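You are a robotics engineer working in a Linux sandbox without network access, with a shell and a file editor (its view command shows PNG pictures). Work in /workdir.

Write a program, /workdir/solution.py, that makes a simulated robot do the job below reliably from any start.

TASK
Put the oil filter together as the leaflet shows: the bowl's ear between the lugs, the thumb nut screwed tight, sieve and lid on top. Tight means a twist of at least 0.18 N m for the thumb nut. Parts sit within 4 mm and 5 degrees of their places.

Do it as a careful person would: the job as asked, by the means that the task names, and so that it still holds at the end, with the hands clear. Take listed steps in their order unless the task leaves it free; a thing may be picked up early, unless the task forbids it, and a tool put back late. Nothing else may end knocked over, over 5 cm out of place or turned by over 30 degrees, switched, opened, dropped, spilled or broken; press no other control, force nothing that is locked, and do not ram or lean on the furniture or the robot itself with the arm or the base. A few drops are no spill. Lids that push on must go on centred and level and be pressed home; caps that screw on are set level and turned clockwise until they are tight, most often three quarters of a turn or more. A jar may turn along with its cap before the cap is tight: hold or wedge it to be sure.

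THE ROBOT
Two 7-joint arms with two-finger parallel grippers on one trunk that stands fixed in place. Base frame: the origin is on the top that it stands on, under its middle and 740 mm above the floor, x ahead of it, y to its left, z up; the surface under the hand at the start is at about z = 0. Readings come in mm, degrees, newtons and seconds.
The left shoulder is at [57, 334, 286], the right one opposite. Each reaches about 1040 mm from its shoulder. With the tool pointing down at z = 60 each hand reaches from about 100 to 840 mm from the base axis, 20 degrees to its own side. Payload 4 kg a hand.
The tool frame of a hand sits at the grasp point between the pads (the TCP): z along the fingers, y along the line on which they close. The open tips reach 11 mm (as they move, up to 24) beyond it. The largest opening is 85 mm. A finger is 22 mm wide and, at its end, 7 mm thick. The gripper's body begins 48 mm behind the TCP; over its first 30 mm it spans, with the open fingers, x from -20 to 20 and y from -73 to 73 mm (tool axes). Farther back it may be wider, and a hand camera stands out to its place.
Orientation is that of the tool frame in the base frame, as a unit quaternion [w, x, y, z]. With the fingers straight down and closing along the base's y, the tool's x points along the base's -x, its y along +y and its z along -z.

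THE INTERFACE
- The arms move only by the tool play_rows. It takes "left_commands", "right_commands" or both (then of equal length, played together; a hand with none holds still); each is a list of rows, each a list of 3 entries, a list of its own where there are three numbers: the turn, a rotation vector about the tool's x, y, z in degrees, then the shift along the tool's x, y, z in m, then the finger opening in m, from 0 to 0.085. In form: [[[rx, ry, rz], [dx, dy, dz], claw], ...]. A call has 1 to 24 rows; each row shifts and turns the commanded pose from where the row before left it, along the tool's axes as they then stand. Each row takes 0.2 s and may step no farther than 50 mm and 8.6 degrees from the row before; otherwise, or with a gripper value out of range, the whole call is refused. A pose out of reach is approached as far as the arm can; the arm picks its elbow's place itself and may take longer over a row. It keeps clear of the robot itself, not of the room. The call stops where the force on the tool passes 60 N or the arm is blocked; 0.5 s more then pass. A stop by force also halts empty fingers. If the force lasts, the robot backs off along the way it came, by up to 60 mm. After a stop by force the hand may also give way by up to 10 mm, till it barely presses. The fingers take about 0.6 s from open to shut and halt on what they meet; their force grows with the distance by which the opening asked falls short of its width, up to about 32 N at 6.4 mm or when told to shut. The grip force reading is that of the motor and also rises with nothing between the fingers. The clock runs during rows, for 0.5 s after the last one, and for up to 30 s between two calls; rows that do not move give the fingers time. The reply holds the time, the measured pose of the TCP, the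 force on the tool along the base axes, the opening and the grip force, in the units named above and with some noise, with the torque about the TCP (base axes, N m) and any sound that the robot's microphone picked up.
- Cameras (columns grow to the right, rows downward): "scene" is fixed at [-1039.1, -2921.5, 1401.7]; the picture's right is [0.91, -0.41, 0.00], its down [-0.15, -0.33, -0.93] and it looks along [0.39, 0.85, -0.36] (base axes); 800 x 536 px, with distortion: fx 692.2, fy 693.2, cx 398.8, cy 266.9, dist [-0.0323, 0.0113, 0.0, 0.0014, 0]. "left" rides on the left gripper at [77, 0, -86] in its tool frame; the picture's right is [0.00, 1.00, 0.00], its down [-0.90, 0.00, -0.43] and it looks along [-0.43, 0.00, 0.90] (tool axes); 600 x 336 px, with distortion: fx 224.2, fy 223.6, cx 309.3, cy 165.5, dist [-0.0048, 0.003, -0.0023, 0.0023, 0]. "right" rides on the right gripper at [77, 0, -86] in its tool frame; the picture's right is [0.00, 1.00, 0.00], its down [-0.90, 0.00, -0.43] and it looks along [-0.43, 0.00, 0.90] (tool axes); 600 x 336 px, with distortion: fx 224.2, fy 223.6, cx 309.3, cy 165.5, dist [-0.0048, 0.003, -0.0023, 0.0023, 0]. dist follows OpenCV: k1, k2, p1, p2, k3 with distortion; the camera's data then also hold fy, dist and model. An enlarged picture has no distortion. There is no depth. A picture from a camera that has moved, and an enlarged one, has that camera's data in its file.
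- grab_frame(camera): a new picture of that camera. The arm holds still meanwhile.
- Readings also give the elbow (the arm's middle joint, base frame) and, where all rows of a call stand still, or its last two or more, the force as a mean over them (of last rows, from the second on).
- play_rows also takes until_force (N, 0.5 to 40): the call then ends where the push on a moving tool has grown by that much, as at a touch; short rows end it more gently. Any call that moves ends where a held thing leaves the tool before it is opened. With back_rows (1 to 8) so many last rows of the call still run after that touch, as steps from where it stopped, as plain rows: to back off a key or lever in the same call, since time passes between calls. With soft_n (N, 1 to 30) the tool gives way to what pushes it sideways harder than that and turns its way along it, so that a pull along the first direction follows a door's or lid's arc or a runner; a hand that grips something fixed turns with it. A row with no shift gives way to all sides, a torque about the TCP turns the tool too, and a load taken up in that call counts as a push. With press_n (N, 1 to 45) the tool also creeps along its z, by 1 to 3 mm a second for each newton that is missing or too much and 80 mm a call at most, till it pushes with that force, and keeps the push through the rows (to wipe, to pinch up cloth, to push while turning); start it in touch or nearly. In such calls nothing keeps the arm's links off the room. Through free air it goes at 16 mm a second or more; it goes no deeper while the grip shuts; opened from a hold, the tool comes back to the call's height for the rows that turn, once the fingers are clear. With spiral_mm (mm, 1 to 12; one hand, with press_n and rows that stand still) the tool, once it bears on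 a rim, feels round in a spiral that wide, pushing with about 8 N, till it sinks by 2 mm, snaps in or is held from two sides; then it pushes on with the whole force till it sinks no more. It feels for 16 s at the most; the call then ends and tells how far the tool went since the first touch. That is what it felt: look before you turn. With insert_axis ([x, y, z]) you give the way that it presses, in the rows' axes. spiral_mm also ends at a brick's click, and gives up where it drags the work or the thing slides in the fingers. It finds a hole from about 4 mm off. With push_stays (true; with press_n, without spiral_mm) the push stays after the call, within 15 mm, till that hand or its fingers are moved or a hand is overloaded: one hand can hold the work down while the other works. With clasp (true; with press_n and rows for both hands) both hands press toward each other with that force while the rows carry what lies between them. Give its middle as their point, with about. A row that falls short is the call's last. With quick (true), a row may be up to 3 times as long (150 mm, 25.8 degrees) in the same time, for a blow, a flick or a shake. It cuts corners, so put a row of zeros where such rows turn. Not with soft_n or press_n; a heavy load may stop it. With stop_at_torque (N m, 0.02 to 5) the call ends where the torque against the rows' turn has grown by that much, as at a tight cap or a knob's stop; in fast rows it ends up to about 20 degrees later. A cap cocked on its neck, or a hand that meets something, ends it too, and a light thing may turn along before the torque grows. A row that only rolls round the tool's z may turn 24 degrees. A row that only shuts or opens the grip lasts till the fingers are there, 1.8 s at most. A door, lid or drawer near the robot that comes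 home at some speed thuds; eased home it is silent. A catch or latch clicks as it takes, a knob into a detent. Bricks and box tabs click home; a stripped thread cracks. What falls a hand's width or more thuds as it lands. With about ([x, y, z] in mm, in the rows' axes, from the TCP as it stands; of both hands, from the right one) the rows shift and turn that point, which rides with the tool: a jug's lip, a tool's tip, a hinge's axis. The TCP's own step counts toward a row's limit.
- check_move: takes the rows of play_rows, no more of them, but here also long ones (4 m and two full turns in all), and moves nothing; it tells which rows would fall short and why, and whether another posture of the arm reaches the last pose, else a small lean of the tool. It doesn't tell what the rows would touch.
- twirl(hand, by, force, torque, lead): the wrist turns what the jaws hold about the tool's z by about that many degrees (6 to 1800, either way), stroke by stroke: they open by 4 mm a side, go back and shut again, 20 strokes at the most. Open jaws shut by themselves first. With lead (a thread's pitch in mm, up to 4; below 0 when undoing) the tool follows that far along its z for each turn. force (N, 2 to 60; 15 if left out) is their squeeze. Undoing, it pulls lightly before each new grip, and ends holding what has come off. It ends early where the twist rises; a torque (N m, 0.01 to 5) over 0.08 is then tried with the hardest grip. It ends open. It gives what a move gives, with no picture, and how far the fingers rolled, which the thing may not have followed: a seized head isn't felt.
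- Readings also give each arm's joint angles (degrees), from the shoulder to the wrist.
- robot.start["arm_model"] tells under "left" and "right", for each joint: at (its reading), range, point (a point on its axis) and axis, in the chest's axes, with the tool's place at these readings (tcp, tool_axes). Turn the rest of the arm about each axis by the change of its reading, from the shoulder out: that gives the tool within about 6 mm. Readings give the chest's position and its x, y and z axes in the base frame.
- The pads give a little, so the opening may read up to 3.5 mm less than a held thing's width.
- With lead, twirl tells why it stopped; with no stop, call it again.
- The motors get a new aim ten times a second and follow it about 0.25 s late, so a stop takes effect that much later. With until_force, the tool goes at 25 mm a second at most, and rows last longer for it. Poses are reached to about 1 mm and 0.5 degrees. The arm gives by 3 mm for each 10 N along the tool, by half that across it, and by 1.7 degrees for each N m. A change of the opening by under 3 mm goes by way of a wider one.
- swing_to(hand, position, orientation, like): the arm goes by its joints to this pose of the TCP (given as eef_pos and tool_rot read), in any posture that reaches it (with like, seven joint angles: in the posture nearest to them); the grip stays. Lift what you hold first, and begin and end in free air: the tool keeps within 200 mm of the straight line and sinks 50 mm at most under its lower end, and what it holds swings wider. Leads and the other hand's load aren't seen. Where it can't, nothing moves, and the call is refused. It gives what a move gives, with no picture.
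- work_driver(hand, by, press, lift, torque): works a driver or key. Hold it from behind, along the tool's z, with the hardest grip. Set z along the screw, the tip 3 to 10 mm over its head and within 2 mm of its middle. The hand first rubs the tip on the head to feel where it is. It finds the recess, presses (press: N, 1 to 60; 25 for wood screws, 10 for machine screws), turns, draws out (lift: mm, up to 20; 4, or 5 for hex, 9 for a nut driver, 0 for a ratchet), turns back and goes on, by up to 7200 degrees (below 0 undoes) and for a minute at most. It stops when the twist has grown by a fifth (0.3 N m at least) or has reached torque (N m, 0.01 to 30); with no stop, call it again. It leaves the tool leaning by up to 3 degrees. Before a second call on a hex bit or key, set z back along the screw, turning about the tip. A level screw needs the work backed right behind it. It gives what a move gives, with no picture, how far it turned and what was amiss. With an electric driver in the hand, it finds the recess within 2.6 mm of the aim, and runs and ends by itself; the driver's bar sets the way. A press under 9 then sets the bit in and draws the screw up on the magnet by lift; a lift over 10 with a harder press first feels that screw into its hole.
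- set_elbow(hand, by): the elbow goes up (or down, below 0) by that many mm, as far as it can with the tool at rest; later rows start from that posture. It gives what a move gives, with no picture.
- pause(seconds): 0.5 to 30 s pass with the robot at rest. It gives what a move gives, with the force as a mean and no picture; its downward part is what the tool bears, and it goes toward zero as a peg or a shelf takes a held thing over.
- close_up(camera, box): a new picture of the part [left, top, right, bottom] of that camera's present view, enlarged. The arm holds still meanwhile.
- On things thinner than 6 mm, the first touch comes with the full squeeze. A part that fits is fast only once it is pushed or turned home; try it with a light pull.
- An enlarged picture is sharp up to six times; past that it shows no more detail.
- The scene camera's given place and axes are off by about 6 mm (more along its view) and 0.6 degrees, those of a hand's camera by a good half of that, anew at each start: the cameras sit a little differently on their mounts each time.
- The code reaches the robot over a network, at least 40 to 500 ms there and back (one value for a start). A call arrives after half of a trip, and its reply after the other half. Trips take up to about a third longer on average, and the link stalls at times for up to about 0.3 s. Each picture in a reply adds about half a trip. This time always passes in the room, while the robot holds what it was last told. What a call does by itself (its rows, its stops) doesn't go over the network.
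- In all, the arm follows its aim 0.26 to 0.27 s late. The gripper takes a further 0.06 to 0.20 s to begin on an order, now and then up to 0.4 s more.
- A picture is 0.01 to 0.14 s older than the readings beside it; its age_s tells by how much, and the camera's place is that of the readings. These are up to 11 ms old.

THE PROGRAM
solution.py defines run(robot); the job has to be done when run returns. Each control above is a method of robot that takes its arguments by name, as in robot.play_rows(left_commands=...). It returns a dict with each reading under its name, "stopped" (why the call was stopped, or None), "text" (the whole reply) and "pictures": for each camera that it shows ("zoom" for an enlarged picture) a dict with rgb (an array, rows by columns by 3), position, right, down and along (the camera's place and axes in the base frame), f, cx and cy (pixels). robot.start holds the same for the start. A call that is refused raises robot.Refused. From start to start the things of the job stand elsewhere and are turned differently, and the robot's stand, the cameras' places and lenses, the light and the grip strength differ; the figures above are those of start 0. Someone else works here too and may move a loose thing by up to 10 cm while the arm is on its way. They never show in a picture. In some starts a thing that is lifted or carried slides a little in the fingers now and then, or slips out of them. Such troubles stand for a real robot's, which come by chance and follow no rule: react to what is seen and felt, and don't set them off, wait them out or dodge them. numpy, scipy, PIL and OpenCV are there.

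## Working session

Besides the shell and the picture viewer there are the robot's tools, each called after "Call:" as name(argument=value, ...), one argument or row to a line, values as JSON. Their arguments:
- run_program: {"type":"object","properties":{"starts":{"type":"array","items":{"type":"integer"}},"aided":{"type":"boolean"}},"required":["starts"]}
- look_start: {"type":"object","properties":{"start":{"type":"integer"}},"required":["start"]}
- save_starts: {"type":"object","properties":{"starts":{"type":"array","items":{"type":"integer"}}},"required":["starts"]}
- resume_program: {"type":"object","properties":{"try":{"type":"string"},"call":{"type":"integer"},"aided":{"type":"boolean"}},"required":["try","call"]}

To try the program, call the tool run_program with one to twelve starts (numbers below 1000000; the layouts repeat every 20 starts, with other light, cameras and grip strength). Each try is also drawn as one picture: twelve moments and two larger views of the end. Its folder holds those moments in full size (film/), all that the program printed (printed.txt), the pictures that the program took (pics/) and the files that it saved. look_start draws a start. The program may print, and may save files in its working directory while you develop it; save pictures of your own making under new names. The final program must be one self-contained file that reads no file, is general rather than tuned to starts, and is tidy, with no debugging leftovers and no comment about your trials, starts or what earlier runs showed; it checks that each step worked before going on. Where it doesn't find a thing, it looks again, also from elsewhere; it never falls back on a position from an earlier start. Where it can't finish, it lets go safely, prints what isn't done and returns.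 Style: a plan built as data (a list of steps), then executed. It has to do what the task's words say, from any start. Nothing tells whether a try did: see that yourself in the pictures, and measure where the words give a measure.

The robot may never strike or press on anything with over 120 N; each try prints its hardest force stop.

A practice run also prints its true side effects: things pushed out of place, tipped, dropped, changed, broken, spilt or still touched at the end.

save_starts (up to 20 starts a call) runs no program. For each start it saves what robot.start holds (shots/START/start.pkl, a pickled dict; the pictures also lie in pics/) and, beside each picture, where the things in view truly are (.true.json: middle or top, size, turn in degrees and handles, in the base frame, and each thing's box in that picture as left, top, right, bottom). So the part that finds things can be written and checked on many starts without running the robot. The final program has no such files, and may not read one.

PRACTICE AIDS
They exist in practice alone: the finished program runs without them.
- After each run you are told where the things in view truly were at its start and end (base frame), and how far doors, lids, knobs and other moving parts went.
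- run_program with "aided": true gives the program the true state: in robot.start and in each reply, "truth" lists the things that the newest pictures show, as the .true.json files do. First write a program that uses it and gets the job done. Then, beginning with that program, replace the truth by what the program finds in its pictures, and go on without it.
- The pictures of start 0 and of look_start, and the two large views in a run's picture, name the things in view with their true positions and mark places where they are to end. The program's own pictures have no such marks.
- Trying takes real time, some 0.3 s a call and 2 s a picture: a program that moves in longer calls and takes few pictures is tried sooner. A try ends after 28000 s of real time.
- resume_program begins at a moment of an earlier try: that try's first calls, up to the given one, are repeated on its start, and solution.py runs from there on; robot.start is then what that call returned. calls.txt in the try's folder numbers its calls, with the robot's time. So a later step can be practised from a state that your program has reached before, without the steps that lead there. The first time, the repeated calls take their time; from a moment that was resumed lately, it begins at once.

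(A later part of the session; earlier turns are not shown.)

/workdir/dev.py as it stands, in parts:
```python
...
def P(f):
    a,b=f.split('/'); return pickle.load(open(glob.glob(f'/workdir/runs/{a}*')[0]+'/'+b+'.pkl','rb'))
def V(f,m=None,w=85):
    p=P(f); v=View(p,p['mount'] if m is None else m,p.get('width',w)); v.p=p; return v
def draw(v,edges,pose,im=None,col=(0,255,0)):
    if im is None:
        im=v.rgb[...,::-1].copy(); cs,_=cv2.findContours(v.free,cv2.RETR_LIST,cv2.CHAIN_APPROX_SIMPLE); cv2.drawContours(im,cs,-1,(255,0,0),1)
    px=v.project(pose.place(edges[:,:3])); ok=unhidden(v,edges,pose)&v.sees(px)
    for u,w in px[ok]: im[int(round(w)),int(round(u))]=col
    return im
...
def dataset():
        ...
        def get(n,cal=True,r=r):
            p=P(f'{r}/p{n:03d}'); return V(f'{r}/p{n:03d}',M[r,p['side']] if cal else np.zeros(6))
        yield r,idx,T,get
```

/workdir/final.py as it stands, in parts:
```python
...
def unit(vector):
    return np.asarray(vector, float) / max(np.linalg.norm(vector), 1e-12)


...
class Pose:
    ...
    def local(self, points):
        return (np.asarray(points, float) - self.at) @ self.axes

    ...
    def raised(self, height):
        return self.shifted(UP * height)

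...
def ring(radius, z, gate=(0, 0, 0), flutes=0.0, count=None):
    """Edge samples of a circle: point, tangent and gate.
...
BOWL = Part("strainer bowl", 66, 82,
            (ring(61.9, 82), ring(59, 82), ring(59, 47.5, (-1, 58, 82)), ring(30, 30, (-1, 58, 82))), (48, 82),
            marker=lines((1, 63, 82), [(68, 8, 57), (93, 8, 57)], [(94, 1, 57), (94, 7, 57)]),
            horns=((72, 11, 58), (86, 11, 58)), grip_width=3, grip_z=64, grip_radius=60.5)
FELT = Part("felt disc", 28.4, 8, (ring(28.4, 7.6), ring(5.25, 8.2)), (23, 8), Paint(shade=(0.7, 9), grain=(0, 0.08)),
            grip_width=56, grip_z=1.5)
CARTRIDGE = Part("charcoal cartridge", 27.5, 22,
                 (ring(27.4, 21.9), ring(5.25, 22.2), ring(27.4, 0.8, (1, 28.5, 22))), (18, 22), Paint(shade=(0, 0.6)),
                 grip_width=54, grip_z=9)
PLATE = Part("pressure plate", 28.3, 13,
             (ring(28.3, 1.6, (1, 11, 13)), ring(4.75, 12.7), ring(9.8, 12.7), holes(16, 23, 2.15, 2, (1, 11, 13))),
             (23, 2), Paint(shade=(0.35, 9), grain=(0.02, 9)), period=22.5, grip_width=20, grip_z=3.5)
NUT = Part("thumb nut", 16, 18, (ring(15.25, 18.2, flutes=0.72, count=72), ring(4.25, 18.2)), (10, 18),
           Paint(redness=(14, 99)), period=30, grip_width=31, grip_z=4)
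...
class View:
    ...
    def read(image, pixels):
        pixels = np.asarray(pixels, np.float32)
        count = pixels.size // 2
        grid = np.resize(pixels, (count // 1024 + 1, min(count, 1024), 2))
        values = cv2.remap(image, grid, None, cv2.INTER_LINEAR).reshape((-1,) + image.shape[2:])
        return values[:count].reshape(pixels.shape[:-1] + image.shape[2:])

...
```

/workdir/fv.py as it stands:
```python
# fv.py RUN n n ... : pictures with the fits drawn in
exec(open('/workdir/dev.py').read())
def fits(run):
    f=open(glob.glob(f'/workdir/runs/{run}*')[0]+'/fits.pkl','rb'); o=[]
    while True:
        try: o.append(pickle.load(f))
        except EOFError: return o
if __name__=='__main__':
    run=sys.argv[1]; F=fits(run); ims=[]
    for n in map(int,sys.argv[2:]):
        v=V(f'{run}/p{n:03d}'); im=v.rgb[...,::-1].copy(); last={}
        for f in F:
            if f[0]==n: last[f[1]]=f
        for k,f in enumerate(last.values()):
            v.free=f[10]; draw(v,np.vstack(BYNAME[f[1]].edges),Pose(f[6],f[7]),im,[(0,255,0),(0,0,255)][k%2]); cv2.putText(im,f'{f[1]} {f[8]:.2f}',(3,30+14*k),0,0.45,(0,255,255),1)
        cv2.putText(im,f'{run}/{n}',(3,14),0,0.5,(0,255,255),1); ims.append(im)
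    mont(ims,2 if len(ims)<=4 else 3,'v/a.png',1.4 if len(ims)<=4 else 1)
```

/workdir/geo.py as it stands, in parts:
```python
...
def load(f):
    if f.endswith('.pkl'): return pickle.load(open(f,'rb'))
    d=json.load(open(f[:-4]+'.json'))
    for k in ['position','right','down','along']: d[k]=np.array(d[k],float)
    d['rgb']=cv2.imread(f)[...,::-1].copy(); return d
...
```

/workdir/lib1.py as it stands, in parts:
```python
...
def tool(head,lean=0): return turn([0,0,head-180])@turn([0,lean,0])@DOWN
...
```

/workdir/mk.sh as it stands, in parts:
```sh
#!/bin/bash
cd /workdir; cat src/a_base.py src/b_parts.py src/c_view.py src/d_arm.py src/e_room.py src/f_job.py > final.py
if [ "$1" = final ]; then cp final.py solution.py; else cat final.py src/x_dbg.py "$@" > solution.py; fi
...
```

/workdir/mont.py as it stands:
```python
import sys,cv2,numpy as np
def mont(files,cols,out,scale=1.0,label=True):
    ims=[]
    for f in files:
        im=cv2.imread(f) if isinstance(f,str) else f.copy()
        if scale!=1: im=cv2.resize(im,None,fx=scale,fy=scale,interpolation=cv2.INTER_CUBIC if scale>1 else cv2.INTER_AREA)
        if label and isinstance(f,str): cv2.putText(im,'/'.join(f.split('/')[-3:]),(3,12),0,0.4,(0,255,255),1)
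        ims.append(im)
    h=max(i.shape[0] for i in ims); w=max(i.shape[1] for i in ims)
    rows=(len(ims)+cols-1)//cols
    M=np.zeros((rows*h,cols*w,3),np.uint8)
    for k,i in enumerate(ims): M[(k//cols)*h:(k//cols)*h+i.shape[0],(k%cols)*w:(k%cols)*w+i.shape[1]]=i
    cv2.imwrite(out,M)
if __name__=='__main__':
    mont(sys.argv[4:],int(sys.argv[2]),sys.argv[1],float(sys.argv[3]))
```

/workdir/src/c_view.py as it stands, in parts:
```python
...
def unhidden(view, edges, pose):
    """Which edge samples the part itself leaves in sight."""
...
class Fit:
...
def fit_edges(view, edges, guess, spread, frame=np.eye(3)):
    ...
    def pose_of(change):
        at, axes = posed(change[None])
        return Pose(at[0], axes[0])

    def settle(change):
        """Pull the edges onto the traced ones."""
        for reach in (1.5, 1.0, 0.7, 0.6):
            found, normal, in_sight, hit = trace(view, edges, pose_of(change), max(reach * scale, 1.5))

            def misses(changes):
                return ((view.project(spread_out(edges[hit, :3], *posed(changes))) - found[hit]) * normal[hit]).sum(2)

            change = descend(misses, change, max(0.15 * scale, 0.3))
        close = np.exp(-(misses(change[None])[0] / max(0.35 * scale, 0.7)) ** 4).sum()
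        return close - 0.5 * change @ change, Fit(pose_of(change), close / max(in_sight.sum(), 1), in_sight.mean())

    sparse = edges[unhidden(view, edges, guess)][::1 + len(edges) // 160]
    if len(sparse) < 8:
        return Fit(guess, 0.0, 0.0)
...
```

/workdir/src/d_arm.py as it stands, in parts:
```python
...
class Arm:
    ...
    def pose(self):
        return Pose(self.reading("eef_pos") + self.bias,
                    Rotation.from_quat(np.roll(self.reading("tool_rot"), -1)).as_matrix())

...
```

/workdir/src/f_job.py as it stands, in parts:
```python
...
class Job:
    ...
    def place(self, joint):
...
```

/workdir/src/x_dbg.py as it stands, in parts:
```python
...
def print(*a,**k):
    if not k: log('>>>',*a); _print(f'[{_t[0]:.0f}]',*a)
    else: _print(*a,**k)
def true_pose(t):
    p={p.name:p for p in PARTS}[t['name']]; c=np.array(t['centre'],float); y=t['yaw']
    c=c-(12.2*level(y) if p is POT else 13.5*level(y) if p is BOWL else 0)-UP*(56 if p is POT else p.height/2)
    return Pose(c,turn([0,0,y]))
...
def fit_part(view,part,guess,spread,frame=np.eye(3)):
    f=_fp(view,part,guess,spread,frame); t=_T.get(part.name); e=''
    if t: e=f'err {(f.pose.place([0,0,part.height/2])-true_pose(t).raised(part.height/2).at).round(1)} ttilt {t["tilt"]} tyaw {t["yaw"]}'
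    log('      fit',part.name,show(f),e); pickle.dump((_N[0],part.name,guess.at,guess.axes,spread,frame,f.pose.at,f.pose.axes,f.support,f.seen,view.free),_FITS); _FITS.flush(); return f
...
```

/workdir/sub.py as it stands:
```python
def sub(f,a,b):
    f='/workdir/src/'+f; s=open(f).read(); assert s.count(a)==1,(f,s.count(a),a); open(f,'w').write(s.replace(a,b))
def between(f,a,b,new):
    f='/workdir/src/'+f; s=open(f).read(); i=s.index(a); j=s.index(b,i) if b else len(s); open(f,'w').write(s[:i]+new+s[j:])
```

```bash
cd /workdir && grep -h "fit thumb" runs/018_start4[02345]/log.txt | awk '{$1=$1};1' | cut -c1-130 | grep -v "ttilt 1[0-9][0-9]" | head -60; python3 fv.py 018_start40 190 193 201 209; grep -n "fit thumb" runs/018_start40/log.txt | head
```

```text
fit thumb nut [ 507.9 -116.72 9.34] tilt 1.3 spin 4.78 sup 0.86 seen 1.00 err [-0.3 1.3 1.3] ttilt 0 tyaw -70.0
fit thumb nut [ 507.45 -116.65 9.71] tilt 0.0 spin 4.91 sup 0.87 seen 1.00 err [-0.6 1.4 1.7] ttilt 0 tyaw -70.0
fit thumb nut [ 508.03 -116.93 8.03] tilt 2.9 spin 4.63 sup 0.92 seen 1.00 err [-0.2 0.7 0. ] ttilt 0 tyaw -70.0
fit thumb nut [ 507.9 -117.32 7.81] tilt 0.2 spin 4.75 sup 0.92 seen 1.00 err [-0.1 0.7 -0.2] ttilt 0 tyaw -70.0
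fit thumb nut [ 507.93 -117.41 7.69] tilt 0.0 spin 4.76 sup 0.91 seen 1.00 err [-0.1 0.6 -0.3] ttilt 0 tyaw -70.0
fit thumb nut [ 509.85 -117.91 28.35] tilt 1.1 spin 93.91 sup 0.83 seen 0.72 err [ 0.7 1. -0.7] ttilt 1 tyaw -71.0
fit thumb nut [385.16 262.91 146.54] tilt 1.5 spin -172.26 sup 0.95 seen 0.73 err [ 0.4 1. -1.5] ttilt 0 tyaw 23.0
fit thumb nut [386.72 263.21 104.76] tilt 2.3 spin -172.35 sup 0.82 seen 0.73 err [ 3.4 1.2 -4.2] ttilt 2 tyaw 24.0
fit thumb nut [384.69 263.76 107.22] tilt 0.7 spin -173.92 sup 0.79 seen 0.74 err [ 3.6 1.8 -5.8] ttilt 1 tyaw 23.0
fit thumb nut [499.63 -23.1 8.88] tilt 0.6 spin -12.92 sup 0.88 seen 1.00 err [-1.3 -1.1 0.9] ttilt 0 tyaw 152.0
fit thumb nut [499.84 -23.06 8.72] tilt 0.0 spin -12.98 sup 0.89 seen 1.00 err [-1.2 -1.1 0.7] ttilt 0 tyaw 152.0
fit thumb nut [502.26 -22.11 8.47] tilt 1.6 spin -12.99 sup 0.92 seen 1.00 err [ 1.2 -0.4 0.5] ttilt 0 tyaw 152.0
fit thumb nut [502.14 -22.59 8.34] tilt 0.0 spin -13.00 sup 0.93 seen 1.00 err [ 1.1 -0.6 0.3] ttilt 0 tyaw 152.0
fit thumb nut [502.86 -23.42 8.09] tilt 0.7 spin -13.04 sup 0.92 seen 1.00 err [ 2. -1.4 0.1] ttilt 0 tyaw 152.0
fit thumb nut [503.31 -23.55 8.56] tilt 0.0 spin -13.01 sup 0.91 seen 1.00 err [ 2.3 -1.5 0.6] ttilt 0 tyaw 152.0
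fit thumb nut [502.32 -23.02 26.38] tilt 2.0 spin -14.37 sup 0.91 seen 0.72 err [ 1. -1.2 -1.6] ttilt 1 tyaw 151.0
fit thumb nut [268.96 266.38 148.9 ] tilt 0.7 spin -169.40 sup 0.95 seen 0.72 err [ 0.8 -0.6 -2.1] ttilt 1 tyaw -4.0
fit thumb nut [267.22 265.01 105.99] tilt 2.0 spin -167.85 sup 0.77 seen 0.73 err [ 3. 0.8 -5. ] ttilt 1 tyaw -4.0
fit thumb nut [265.06 265.19 108.23] tilt 1.2 spin -168.00 sup 0.82 seen 0.73 err [ 3.9 0.1 -6.8] ttilt 2 tyaw -4.0
fit thumb nut [ 516. -156.54 8.04] tilt 2.0 spin -2.88 sup 0.80 seen 1.00 err [-0.3 -0.4 0. ] ttilt 0 tyaw 162.0
fit thumb nut [ 515.33 -156.2 8.8 ] tilt 0.0 spin -2.71 sup 0.79 seen 1.00 err [-0.7 -0.2 0.8] ttilt 0 tyaw 162.0
fit thumb nut [ 516.02 -155.47 7.47] tilt 4.0 spin -2.99 sup 0.85 seen 1.00 err [-0.4 0.1 -0.5] ttilt 0 tyaw 162.0
fit thumb nut [ 515.03 -156.61 6.31] tilt 0.5 spin -2.93 sup 0.91 seen 1.00 err [-1. -0.7 -1.7] ttilt 0 tyaw 162.0
fit thumb nut [ 514.81 -156.8 6.03] tilt 0.0 spin -2.88 sup 0.91 seen 1.00 err [-1.2 -0.8 -2. ] ttilt 0 tyaw 162.0
fit thumb nut [ 513.84 -157.35 24.92] tilt 2.2 spin 57.31 sup 0.89 seen 0.77 err [-2.5 -2.4 -3.1] ttilt 1 tyaw 162.0
fit thumb nut [412.63 140.91 144.81] tilt 1.0 spin 179.28 sup 0.91 seen 0.77 err [ 2.5 -1. -4.2] ttilt 2 tyaw -76.0
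fit thumb nut [411.1 141.61 108.19] tilt 4.8 spin -179.04 sup 0.72 seen 0.78 err [ 2.4 -1.5 -3.8] ttilt 1 tyaw -75.0
fit thumb nut [410.59 142.19 107.44] tilt 0.1 spin -178.88 sup 0.72 seen 0.78 err [ 1.6 -0.8 -3.6] ttilt 4 tyaw -75.0
fit thumb nut [411.43 140.68 94.81] tilt 0.2 spin -125.25 sup 0.71 seen 1.00 err [-0.6 -1.3 -3.2] ttilt 0 tyaw 39.0
fit thumb nut [411.22 140.58 95.96] tilt 0.9 spin -125.25 sup 0.71 seen 1.00 err [-0.7 -1.3 -2. ] ttilt 0 tyaw 39.0
fit thumb nut [411.68 140.84 95.5 ] tilt 0.0 spin -124.78 sup 0.73 seen 1.00 err [-0.3 -1.2 -2.5] ttilt 0 tyaw 39.0
fit thumb nut [415.06 141.49 91.88] tilt 3.1 spin -119.20 sup 0.67 seen 1.00 err [ 2.6 0.5 -5.1] ttilt 0 tyaw 136.0
fit thumb nut [490.35 -50.91 8.37] tilt 0.8 spin -11.71 sup 0.86 seen 1.00 err [ 0.4 -0. 0.4] ttilt 0 tyaw 33.0
fit thumb nut [490.33 -51.21 8.59] tilt 0.0 spin -11.87 sup 0.87 seen 1.00 err [ 0.3 -0.2 0.6] ttilt 0 tyaw 33.0
fit thumb nut [491.05 -50.8 7.61] tilt 1.7 spin -11.83 sup 0.85 seen 1.00 err [ 0.8 0.2 -0.4] ttilt 0 tyaw 33.0
fit thumb nut [490.56 -50.76 7.64] tilt 0.0 spin -11.74 sup 0.85 seen 1.00 err [ 0.6 0.2 -0.4] ttilt 0 tyaw 33.0
fit thumb nut [490.54 -50.41 7.26] tilt 3.4 spin -12.27 sup 0.90 seen 1.00 err [ 0.2 0.2 -0.8] ttilt 0 tyaw 33.0
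fit thumb nut [490.98 -50.42 28.48] tilt 2.5 spin 18.10 sup 0.83 seen 0.74 err [ 1.1 0.2 -0.5] ttilt 2 tyaw 33.0
fit thumb nut [345.81 264.67 145.1 ] tilt 0.4 spin 160.64 sup 0.98 seen 0.76 err [ 2.8 -0.3 -2.9] ttilt 1 tyaw 176.0
fit thumb nut [342.57 264.26 109.83] tilt 0.8 spin 160.26 sup 0.76 seen 0.77 err [ 1.7 -0.7 -2.2] ttilt 1 tyaw 176.0
fit thumb nut [343.38 265.66 96.32] tilt 0.3 spin -168.90 sup 0.75 seen 1.00 err [ 0.3 -0.3 -1.7] ttilt 0 tyaw -64.0
fit thumb nut [343.19 265.5 96.85] tilt 0.8 spin -168.38 sup 0.74 seen 1.00 err [ 0.2 -0.6 -1.2] ttilt 0 tyaw -64.0
fit thumb nut [343.24 265.28 96.8 ] tilt 0.0 spin -168.57 sup 0.74 seen 1.00 err [ 0.2 -0.7 -1.2] ttilt 0 tyaw -64.0
fit thumb nut [345.04 266.54 94.62] tilt 1.8 spin -162.34 sup 0.76 seen 1.00 err [ 1.8 0.4 -2.4] ttilt 0 tyaw 33.0
fit thumb nut [343.83 266.11 95.47] tilt 0.0 spin -162.42 sup 0.69 seen 1.00 err [ 0.8 0.1 -1.5] ttilt 0 tyaw 33.0
fit thumb nut [ 449.78 -160.67 10.37] tilt 5.5 spin -14.74 sup 0.87 seen 1.00 err [1.9 0.5 2.3] ttilt 0 tyaw -90.0
fit thumb nut [ 448.28 -160.61 7.74] tilt 0.9 spin -14.94 sup 0.93 seen 1.00 err [ 1.2 0.5 -0.3] ttilt 0 tyaw -90.0
fit thumb nut [ 448.04 -160.46 7.72] tilt 0.0 spin -14.90 sup 0.93 seen 1.00 err [ 1. 0.5 -0.3] ttilt 0 tyaw -90.0
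fit thumb nut [ 447.77 -160.75 7.43] tilt 0.1 spin -15.02 sup 0.92 seen 1.00 err [ 0.8 0.2 -0.6] ttilt 0 tyaw -90.0
fit thumb nut [ 447.72 -160.75 7.38] tilt 0.0 spin -15.00 sup 0.92 seen 1.00 err [ 0.7 0.2 -0.6] ttilt 0 tyaw -90.0
fit thumb nut [ 451.17 -165.21 7.95] tilt 1.8 spin -30.83 sup 0.90 seen 1.00 err [ 0.4 0.6 -0.1] ttilt 0 tyaw -46.0
fit thumb nut [ 451.54 -165.6 7.85] tilt 0.0 spin -30.85 sup 0.90 seen 1.00 err [ 0.5 0.4 -0.2] ttilt 0 tyaw -46.0
fit thumb nut [ 451.95 -165.55 7.53] tilt 0.3 spin -30.85 sup 0.91 seen 1.00 err [ 0.9 0.4 -0.5] ttilt 0 tyaw -46.0
fit thumb nut [ 451.8 -165.6 7.38] tilt 0.0 spin -30.81 sup 0.91 seen 1.00 err [ 0.8 0.4 -0.6] ttilt 0 tyaw -46.0
fit thumb nut [ 449.89 -166.31 24.88] tilt 2.0 spin 29.38 sup 0.92 seen 0.79 err [-1.3 -0.1 -3.1] ttilt 2 tyaw -46.0
fit thumb nut [348.43 195.8 145.74] tilt 1.2 spin -164.25 sup 0.97 seen 0.79 err [ 3.2 -0.2 -3.3] ttilt 2 tyaw 121.0
fit thumb nut [345.14 191.42 107.85] tilt 1.2 spin -162.95 sup 0.78 seen 0.79 err [ 2.2 -0.4 -3.1] ttilt 0 tyaw 122.0
fit thumb nut [346.39 194.12 109.05] tilt 0.1 spin -163.78 sup 0.78 seen 0.79 err [ 2.4 0.1 -2.9] ttilt 2 tyaw 122.0
fit thumb nut [348.44 193.94 96.96] tilt 0.2 spin -115.35 sup 0.76 seen 1.00 err [ 1.4 -0.1 -1. ] ttilt 0 tyaw -130.0
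fit thumb nut [347.48 194.05 96.87] tilt 0.7 spin -114.43 sup 0.71 seen 1.00 err [ 0.4 -0. -1.1] ttilt 0 tyaw -130.0
87:      fit thumb nut [ 507.9  -116.72    9.34] tilt 1.3 spin 4.78 sup 0.86 seen 1.00 err [-0.3  1.3  1.3] ttilt 0 tyaw -70.0
88:      fit thumb nut [ 507.45 -116.65    9.71] tilt 0.0 spin 4.91 sup 0.87 seen 1.00 err [-0.6  1.4  1.7] ttilt 0 tyaw -70.0
434:      fit thumb nut [ 508.03 -116.93    8.03] tilt 2.9 spin 4.63 sup 0.92 seen 1.00 err [-0.2  0.7  0. ] ttilt 0 tyaw -70.0
440:      fit thumb nut [ 507.9  -117.32    7.81] tilt 0.2 spin 4.75 sup 0.92 seen 1.00 err [-0.1  0.7 -0.2] ttilt 0 tyaw -70.0
441:      fit thumb nut [ 507.93 -117.41    7.69] tilt 0.0 spin 4.76 sup 0.91 seen 1.00 err [-0.1  0.6 -0.3] ttilt 0 tyaw -70.0
451:      fit thumb nut [ 509.85 -117.91   28.35] tilt 1.1 spin 93.91 sup 0.83 seen 0.72 err [ 0.7  1.  -0.7] ttilt 1 tyaw -71.0
457:      fit thumb nut [385.16 262.91 146.54] tilt 1.5 spin -172.26 sup 0.95 seen 0.73 err [ 0.4  1.  -1.5] ttilt 0 tyaw 23.0
468:      fit thumb nut [386.72 263.21 104.76] tilt 2.3 spin -172.35 sup 0.82 seen 0.73 err [ 3.4  1.2 -4.2] ttilt 2 tyaw 24.0
477:      fit thumb nut [384.69 263.76 107.22] tilt 0.7 spin -173.92 sup 0.79 seen 0.74 err [ 3.6  1.8 -5.8] ttilt 1 tyaw 23.0
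501:      fit thumb nut [382.61 260.53  96.46] tilt 0.3 spin 150.16 sup 0.46 seen 1.00 err [ 22.7 -23.5  13.5] ttilt 169 tyaw -57.0
```

View /workdir/v/a.png

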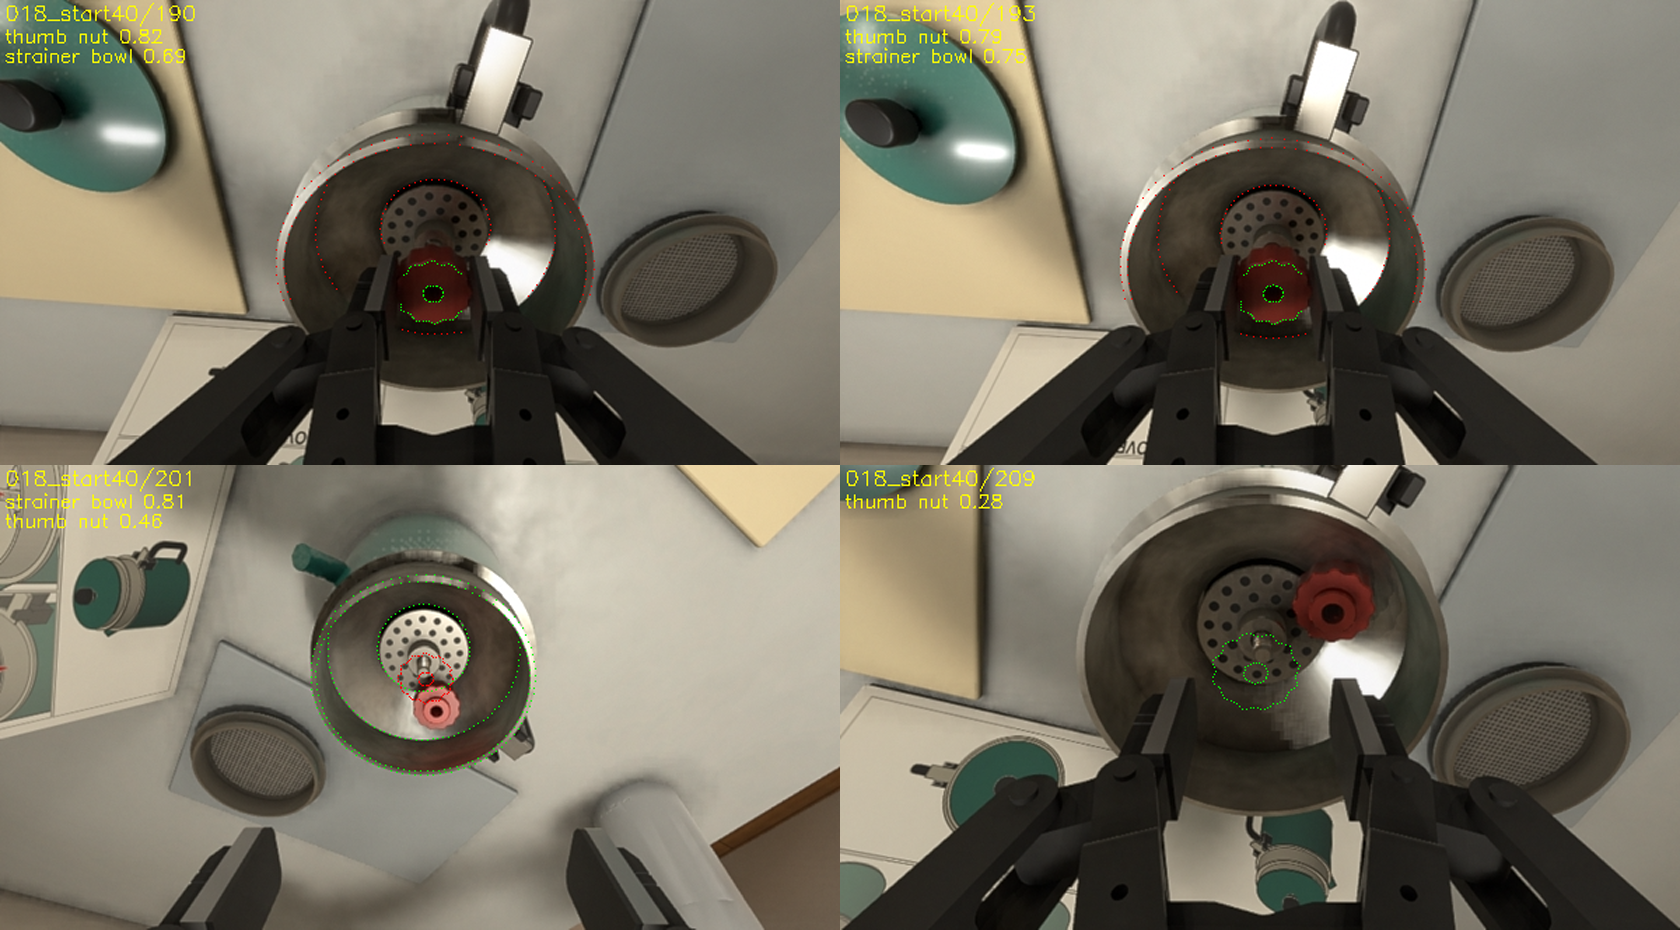

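```bash
cd /workdir && cat > held.py <<'E'
exec(open('/workdir/dev.py').read())
def fits(d):
    f=open(d+'/fits.pkl','rb'); o=[]
    while True:
        try: o.append(pickle.load(f))
        except EOFError: return o
def held(pattern,name):
    for d in sorted(glob.glob('/workdir/runs/'+pattern)):
        r=d.split('/')[-1]; seen=set()
        for f in fits(d):
            if f[1]==name and f[0] not in seen:
                p=P(f'{r}/p{f[0]:03d}')
                if p['hold'] and p['hold'][0]==name:
                    seen.add(f[0]); yield r,f[0],f
E
python3 - <<'E'
exec(open('/workdir/held.py').read())
ims=[]
for r,n,f in held('018*','thumb nut'):
    v=V(f'{r}/p{n:03d}')
    print(r,n,round(v.focal[0]))
    if v.focal[0]>700 and len(ims)<6:
        im=v.rgb[...,::-1].copy(); im=(255*(im/255.)**0.6).astype(np.uint8); draw(v,np.vstack(NUT.edges),Pose(f[6],f[7]),im); cv2.putText(im,f'{r}/{n}',(3,14),0,0.5,(0,255,255),1); ims.append(im[:,100:500])
mont(ims,3,'v/a.png',1.4)
E
```

```text
018_start40 184 682
018_start40 186 682
018_start40 190 220
018_start40 193 220
018_start42 173 682
018_start42 176 702
018_start42 180 220
018_start42 183 220
018_start43 234 695
018_start43 236 702
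018_start43 240 220
018_start43 243 220
018_start44 181 682
018_start44 183 669
018_start44 187 220
018_start45 191 702
018_start45 194 715
018_start45 198 220
018_start45 201 220
```

View /workdir/v/a.png

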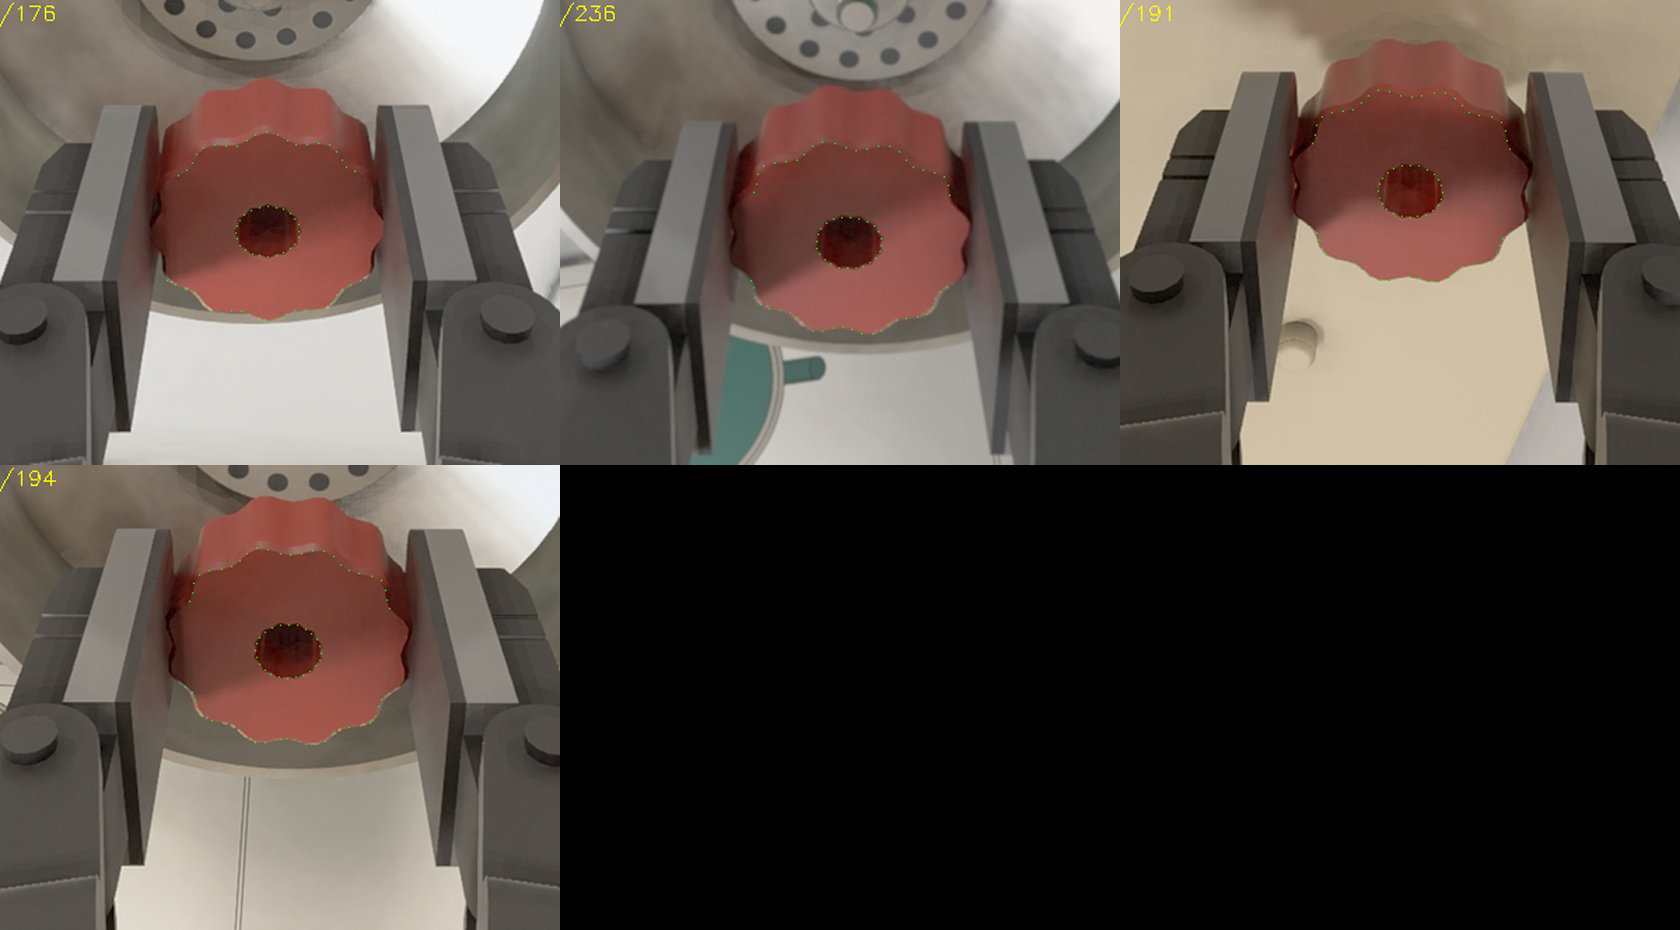

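```bash
cd /workdir && cat mont.py; cat > t_nut.py <<'E'
exec(open('/workdir/held.py').read())
D=[]
for r,n,f in held('018*','thumb nut'):
    v=V(f'{r}/p{n:03d}'); t=[t for t in v.p['truth'] if t['name']=='thumb nut'][0]
    D.append((r,n,v,Pose(f[6],f[7]),t))
r,n,v,p,t=D[5]; print(v.rgb.shape,v.focal,v.camera.local(p.place([0,0,18])),t)
# unwrap: for each height z, sample radius vs angle
for r,n,v,p,t in [d for d in D if d[2].focal[0]>600]:
    tp=true_pose(t); c=np.array(t['centre'],float)
    print(r,n,'tool-frame true centre',v.tool.local(c).round(1),'fit',v.tool.local(p.place([0,0,9])).round(1),'hold before',Pose(*v.p['hold'][1:]).place([0,0,9]).round(1),'yaw',t['yaw']%30,round(p.spin%30,1))
E
python3 t_nut.py
```

```text
import sys,cv2,numpy as np
def mont(files,cols,out,scale=1.0,label=True):
    ims=[]
    for f in files:
        im=cv2.imread(f) if isinstance(f,str) else f.copy()
        if scale!=1: im=cv2.resize(im,None,fx=scale,fy=scale,interpolation=cv2.INTER_CUBIC if scale>1 else cv2.INTER_AREA)
        if label and isinstance(f,str): cv2.putText(im,'/'.join(f.split('/')[-3:]),(3,12),0,0.4,(0,255,255),1)
        ims.append(im)
    h=max(i.shape[0] for i in ims); w=max(i.shape[1] for i in ims)
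    rows=(len(ims)+cols-1)//cols
    M=np.zeros((rows*h,cols*w,3),np.uint8)
    for k,i in enumerate(ims): M[(k//cols)*h:(k//cols)*h+i.shape[0],(k%cols)*w:(k%cols)*w+i.shape[1]]=i
    cv2.imwrite(out,M)
if __name__=='__main__':
    mont(sys.argv[4:],int(sys.argv[2]),sys.argv[1],float(sys.argv[3]))
(332, 600, 3) [701.6 701.6] [ -1.25  30.47 131.15] {'name': 'thumb nut', 'centre': [268.0, 267.0, 160.0], 'size': [32.0, 32.0, 18.0], 'yaw': -4.0, 'tilt': 1, 'foot_top_z': [151.0, 170.0]}
018_start40 184 tool-frame true centre [-1.   0.2 18.5] fit [ 0.1  0.9 19.1] hold before [-0.1 -0.6 19.4] yaw 19.0 3.9
018_start40 186 tool-frame true centre [-1.  -0.1 19.1] fit [-1.5  0.9 20.6] hold before [ 0.1  0.9 19.1] yaw 23.0 7.7
018_start42 173 tool-frame true centre [-2.4 -0.4 19.5] fit [-1.1  0.4 21.1] hold before [ 0.1  0.7 18.9] yaw 1.0 15.6
018_start42 176 tool-frame true centre [-1.2  1.2 19.8] fit [-1.9  0.3 21.9] hold before [-1.1  0.4 21.1] yaw 26.0 10.6
018_start43 234 tool-frame true centre [ 1.9  0.2 17.9] fit [-1.5  0.1 21. ] hold before [ 0.5  0.  20.3] yaw 12.0 27.3
018_start43 236 tool-frame true centre [ 0.1  0.5 17.5] fit [-2.4  0.2 21.7] hold before [-1.5  0.1 21. ] yaw 14.0 29.3
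018_start44 181 tool-frame true centre [-0.8 -0.2 17. ] fit [ 0.2  0.2 17.6] hold before [ 0.2  0.1 18.1] yaw 3.0 18.1
018_start44 183 tool-frame true centre [ 0.3  0.1 17.7] fit [-2.7  0.1 20.4] hold before [ 0.2  0.2 17.6] yaw 26.0 10.6
018_start45 191 tool-frame true centre [-2.7  0.3 20.7] fit [-4.   0.1 23.9] hold before [-1.7 -0.4 21.4] yaw 14.0 29.4
018_start45 194 tool-frame true centre [-1.4  0.3 21. ] fit [-4.5  0.1 24.3] hold before [-4.   0.1 23.9] yaw 1.0 15.8
```

```bash
cd /workdir && cat > t_bias.py <<'E'
exec(open('/workdir/held.py').read())
from dataclasses import replace
def cases(pattern,name):
    o=[]
    for d in sorted(glob.glob('/workdir/runs/'+pattern)):
        r=d.split('/')[-1]; seen=set()
        for f in fits(d):
            if f[1]==name and f[0] not in seen:
                seen.add(f[0]); v=V(f'{r}/p{f[0]:03d}'); t=[t for t in v.p['truth'] or [] if t['name']==name]
                if not t or t[0]['tilt']>40: continue
                t=t[0]; part=BYNAME[name]; c=true_pose(t).raised(part.height/2).at
                if np.linalg.norm(Pose(f[2],f[3]).place([0,0,part.height/2])-c)>9 or not v.p['mount'].any(): continue
                v.free=f[10]; v.layers={}
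                kind=('held' if v.p['hold'] and v.p['hold'][0]==name else 'pile' if c[2]>50 else 'table')+('Z' if v.focal[0]>330 else 'w')
                o.append((r,f[0],v,Pose(f[2],f[3]),f[4],f[5],c,kind,t))
    return o
def evaluate(C,part,verbose=False):
    R={}
    for r,n,v,g,spread,frame,c,kind,t in C:
        if kind[:4]=='held': spread=[2,0.7,2,1.5,3]
        f=fit_part(v,part,g,spread,frame); e=f.pose.place([0,0,part.height/2])-c; los=unit(c-v.camera.at)
        R.setdefault(kind,[]).append((e@los,np.linalg.norm(e-(e@los)*los),f.pose.tilt-t['tilt'],f.support))
        if verbose: print(r,n,kind,np.round(R[kind][-1],2))
    for k,a in sorted(R.items()):
        a=np.array(a); print(f'   {k:7s} n={len(a):2d} los {a[:,0].mean():5.2f}±{a[:,0].std():.2f} perp {a[:,1].mean():.2f} tilt {a[:,2].mean():.1f}±{a[:,2].std():.1f} sup {a[:,3].mean():.2f} min {a[:,3].min():.2f}')
if __name__=='__main__':
    for part in (FELT,CARTRIDGE,PLATE,NUT,BOWL):
        print(part.name); evaluate(cases('018*',part.name),part)
E
time python3 t_bias.py
```

```text
felt disc
   heldZ   n=13 los  0.31±1.22 perp 0.88 tilt 0.1±0.4 sup 0.96 min 0.79
   heldw   n= 9 los  0.77±0.65 perp 1.05 tilt 0.3±0.5 sup 0.93 min 0.85
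   pilew   n= 7 los  1.97±1.53 perp 0.98 tilt 0.5±0.3 sup 0.70 min 0.49
   tableZ  n=21 los  0.26±1.08 perp 1.00 tilt 0.6±1.0 sup 0.97 min 0.90
charcoal cartridge
   heldZ   n=21 los  0.93±1.15 perp 0.70 tilt 0.2±0.7 sup 0.80 min 0.47
   heldw   n=11 los  1.25±1.37 perp 0.88 tilt 0.2±0.6 sup 0.83 min 0.63
   pilew   n= 8 los -1.12±3.09 perp 0.87 tilt 0.7±0.4 sup 0.57 min 0.46
   tableZ  n=28 los  1.11±1.16 perp 0.95 tilt 1.6±1.3 sup 0.90 min 0.80
pressure plate
   heldZ   n=10 los  0.69±1.45 perp 0.91 tilt 0.0±0.5 sup 0.89 min 0.78
   heldw   n= 6 los  0.89±1.08 perp 0.81 tilt 0.4±0.7 sup 0.72 min 0.61
   pilew   n= 5 los  0.15±0.65 perp 0.62 tilt 0.5±0.2 sup 0.80 min 0.70
   tableZ  n=16 los  2.84±1.49 perp 1.02 tilt 0.4±0.4 sup 0.94 min 0.90
thumb nut
   heldZ   n=10 los  2.51±1.90 perp 1.09 tilt 0.2±0.8 sup 0.91 min 0.83
   heldw   n= 9 los  4.98±1.52 perp 0.82 tilt -0.1±2.0 sup 0.77 min 0.72
   pilew   n= 9 los  2.15±1.45 perp 1.14 tilt 1.1±0.9 sup 0.73 min 0.67
   tableZ  n=18 los -0.19±0.91 perp 0.99 tilt 1.6±1.5 sup 0.89 min 0.80
strainer bowl
   heldw   n=24 los  0.40±0.72 perp 0.83 tilt 0.1±0.4 sup 0.82 min 0.74
   pileZ   n=44 los  0.32±2.19 perp 1.21 tilt -0.5±3.3 sup 0.73 min 0.39
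   pilew   n=96 los  0.47±0.86 perp 0.96 tilt 0.4±0.2 sup 0.77 min 0.61
   tableZ  n=14 los  0.26±0.59 perp 1.10 tilt 0.3±0.2 sup 0.85 min 0.73
   tablew  n= 7 los  0.21±0.75 perp 1.00 tilt 0.4±0.1 sup 0.84 min 0.80
real	3m34.287s
user	2m52.549s
sys	0m47.530s
```

```bash
cd /workdir && cat > t_n2.py <<'E'
exec(open('/workdir/t_bias.py').read().split("if __name__")[0])
C=cases('018*','thumb nut')
def near(e):
    return e
for name,edges in {
 'low':(ring(15.25,18.2,flutes=0.72,count=72),ring(4.25,18.2),ring(15.25,5.5,(1,16.5,18),flutes=0.72,count=72)),
 'small':(ring(14.9,18.1,flutes=0.72,count=72),ring(4.25,18.1)),
 'small+low':(ring(14.9,18.1,flutes=0.72,count=72),ring(4.25,18.1),ring(15.25,5.5,(1,16.5,18),flutes=0.72,count=72)),
 'split':(ring(15.25,17.6,(1,15.0,18),flutes=0.72,count=72),ring(14.8,18.1,flutes=0.72,count=72),ring(4.25,18.1),ring(15.25,5.5,(1,16.5,18),flutes=0.72,count=72)),
 }.items():
    print(name); evaluate(C,replace(NUT,edges=edges))
E
export OMP_NUM_THREADS=1 OPENBLAS_NUM_THREADS=1; time python3 t_n2.py
```

```text
low
   heldZ   n=10 los  1.45±1.06 perp 1.04 tilt 0.6±1.1 sup 0.92 min 0.83
   heldw   n= 9 los  2.14±1.16 perp 0.92 tilt 0.2±1.9 sup 0.79 min 0.73
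   pilew   n= 9 los  2.88±0.71 perp 1.09 tilt 1.5±0.8 sup 0.68 min 0.59
   tableZ  n=18 los  0.58±1.04 perp 0.94 tilt 2.0±1.1 sup 0.89 min 0.79
small
   heldZ   n=10 los  0.68±1.44 perp 1.02 tilt 0.1±0.6 sup 0.92 min 0.82
   heldw   n= 9 los  3.17±1.87 perp 0.82 tilt 0.4±2.1 sup 0.73 min 0.67
   pilew   n= 9 los -0.84±1.78 perp 1.12 tilt 1.3±1.0 sup 0.70 min 0.66
   tableZ  n=18 los -6.13±2.89 perp 1.00 tilt 2.2±1.7 sup 0.83 min 0.75
small+low
   heldZ   n=10 los  0.62±1.00 perp 0.98 tilt 0.1±1.0 sup 0.93 min 0.79
   heldw   n= 9 los  1.07±1.08 perp 0.88 tilt -0.2±2.2 sup 0.75 min 0.70
   pilew   n= 9 los  0.32±1.67 perp 1.02 tilt 2.4±1.1 sup 0.64 min 0.58
   tableZ  n=18 los -4.78±3.21 perp 0.94 tilt 3.5±1.0 sup 0.82 min 0.74
split
   heldZ   n=10 los  0.53±0.98 perp 0.98 tilt -0.0±0.5 sup 0.91 min 0.88
   heldw   n= 9 los  1.03±0.90 perp 0.89 tilt 0.2±1.4 sup 0.70 min 0.64
   pilew   n= 9 los  1.25±1.17 perp 1.03 tilt 1.4±0.7 sup 0.61 min 0.56
   tableZ  n=18 los -3.64±2.84 perp 1.00 tilt 2.6±1.6 sup 0.69 min 0.56
real	1m3.540s
user	0m55.328s
sys	0m9.338s
```

```bash
cd /workdir && python3 - <<'E'
from sub import *
sub('c_view.py','''        return close - 0.5 * change @ change, Fit(pose_of(change), close / max(in_sight.sum(), 1), in_sight.mean())

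    sparse = edges[unhidden(view, edges, guess)][::1 + len(edges) // 160]
''','''        seen = in_sight.sum()
        return close - 0.5 * change @ change, Fit(pose_of(change), close / max(seen, 1), seen / len(facing_us))

    facing_us = edges[unhidden(view, edges, guess)]
    sparse = facing_us[::1 + len(facing_us) // 160]
''')
E
cat > t_n2.py <<'E'
exec(open('/workdir/t_bias.py').read().split("if __name__")[0])
C=cases('018*','thumb nut')
k=dict(flutes=0.72,count=72)
for name,edges in {
 'g1':(ring(15.25,17.6,(-1,16.9,28),**k),ring(4.25,18.1),ring(14.85,18.1,(1,16.5,28),**k),ring(15.25,5.5,(1,16.5,18),**k)),
 'g2':(ring(15.25,17.6,(-1,18,28),**k),ring(4.25,18.1),ring(14.75,18.1,(1,17.5,28),**k),ring(15.15,5.5,(1,17,18),**k)),
 }.items():
    print(name); evaluate(C,replace(NUT,edges=edges))
C=[c for c in cases('018*','pressure plate') if c[7]=='tableZ']
evaluate(C,PLATE,True)
E
export OMP_NUM_THREADS=1 OPENBLAS_NUM_THREADS=1; time python3 t_n2.py
```

```text
g1
   heldZ   n=10 los  0.51±1.06 perp 0.97 tilt 0.1±0.9 sup 0.93 min 0.80
   heldw   n= 9 los  0.93±1.18 perp 0.86 tilt -0.1±2.2 sup 0.76 min 0.70
   pilew   n= 9 los  1.44±0.90 perp 1.04 tilt 2.6±1.4 sup 0.67 min 0.59
   tableZ  n=18 los -0.57±1.02 perp 0.90 tilt 2.5±1.1 sup 0.88 min 0.80
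g2
   heldZ   n=10 los  0.10±1.08 perp 0.98 tilt 0.2±1.0 sup 0.93 min 0.79
   heldw   n= 9 los  0.56±1.27 perp 0.86 tilt -0.1±2.2 sup 0.76 min 0.70
   pilew   n= 9 los  1.63±0.56 perp 1.07 tilt 2.4±1.5 sup 0.68 min 0.64
   tableZ  n=18 los -0.45±0.85 perp 0.89 tilt 1.8±1.2 sup 0.89 min 0.80
018_start40 47 tableZ [2.68 1.54 0.73 0.91]
018_start40 151 tableZ [3.53 0.52 0.46 0.97]
018_start40 153 tableZ [2.36 1.22 0.53 0.92]
018_start41 50 tableZ [1.35 1.48 0.37 0.93]
018_start42 47 tableZ [3.03 1.22 0.36 0.91]
018_start42 140 tableZ [2.38 1.03 0.75 0.98]
018_start42 143 tableZ [0.78 1.96 1.   0.95]
018_start43 49 tableZ [6.76 0.3  1.16 0.91]
018_start43 200 tableZ [4.1  1.11 0.64 0.92]
018_start43 202 tableZ [3.12 0.66 0.5  0.9 ]
018_start44 51 tableZ [ 3.58  0.74 -0.18  0.98]
018_start44 146 tableZ [ 1.96  0.28 -0.26  0.98]
018_start44 150 tableZ [1.74 0.7  0.03 0.96]
018_start45 48 tableZ [4.75 1.52 0.19 0.94]
018_start45 148 tableZ [2.64 1.03 0.18 0.91]
018_start45 150 tableZ [0.63 0.93 0.19 0.93]
   tableZ  n=16 los  2.84±1.49 perp 1.02 tilt 0.4±0.4 sup 0.94 min 0.90
real	0m51.971s
user	0m45.241s
sys	0m8.243s
```

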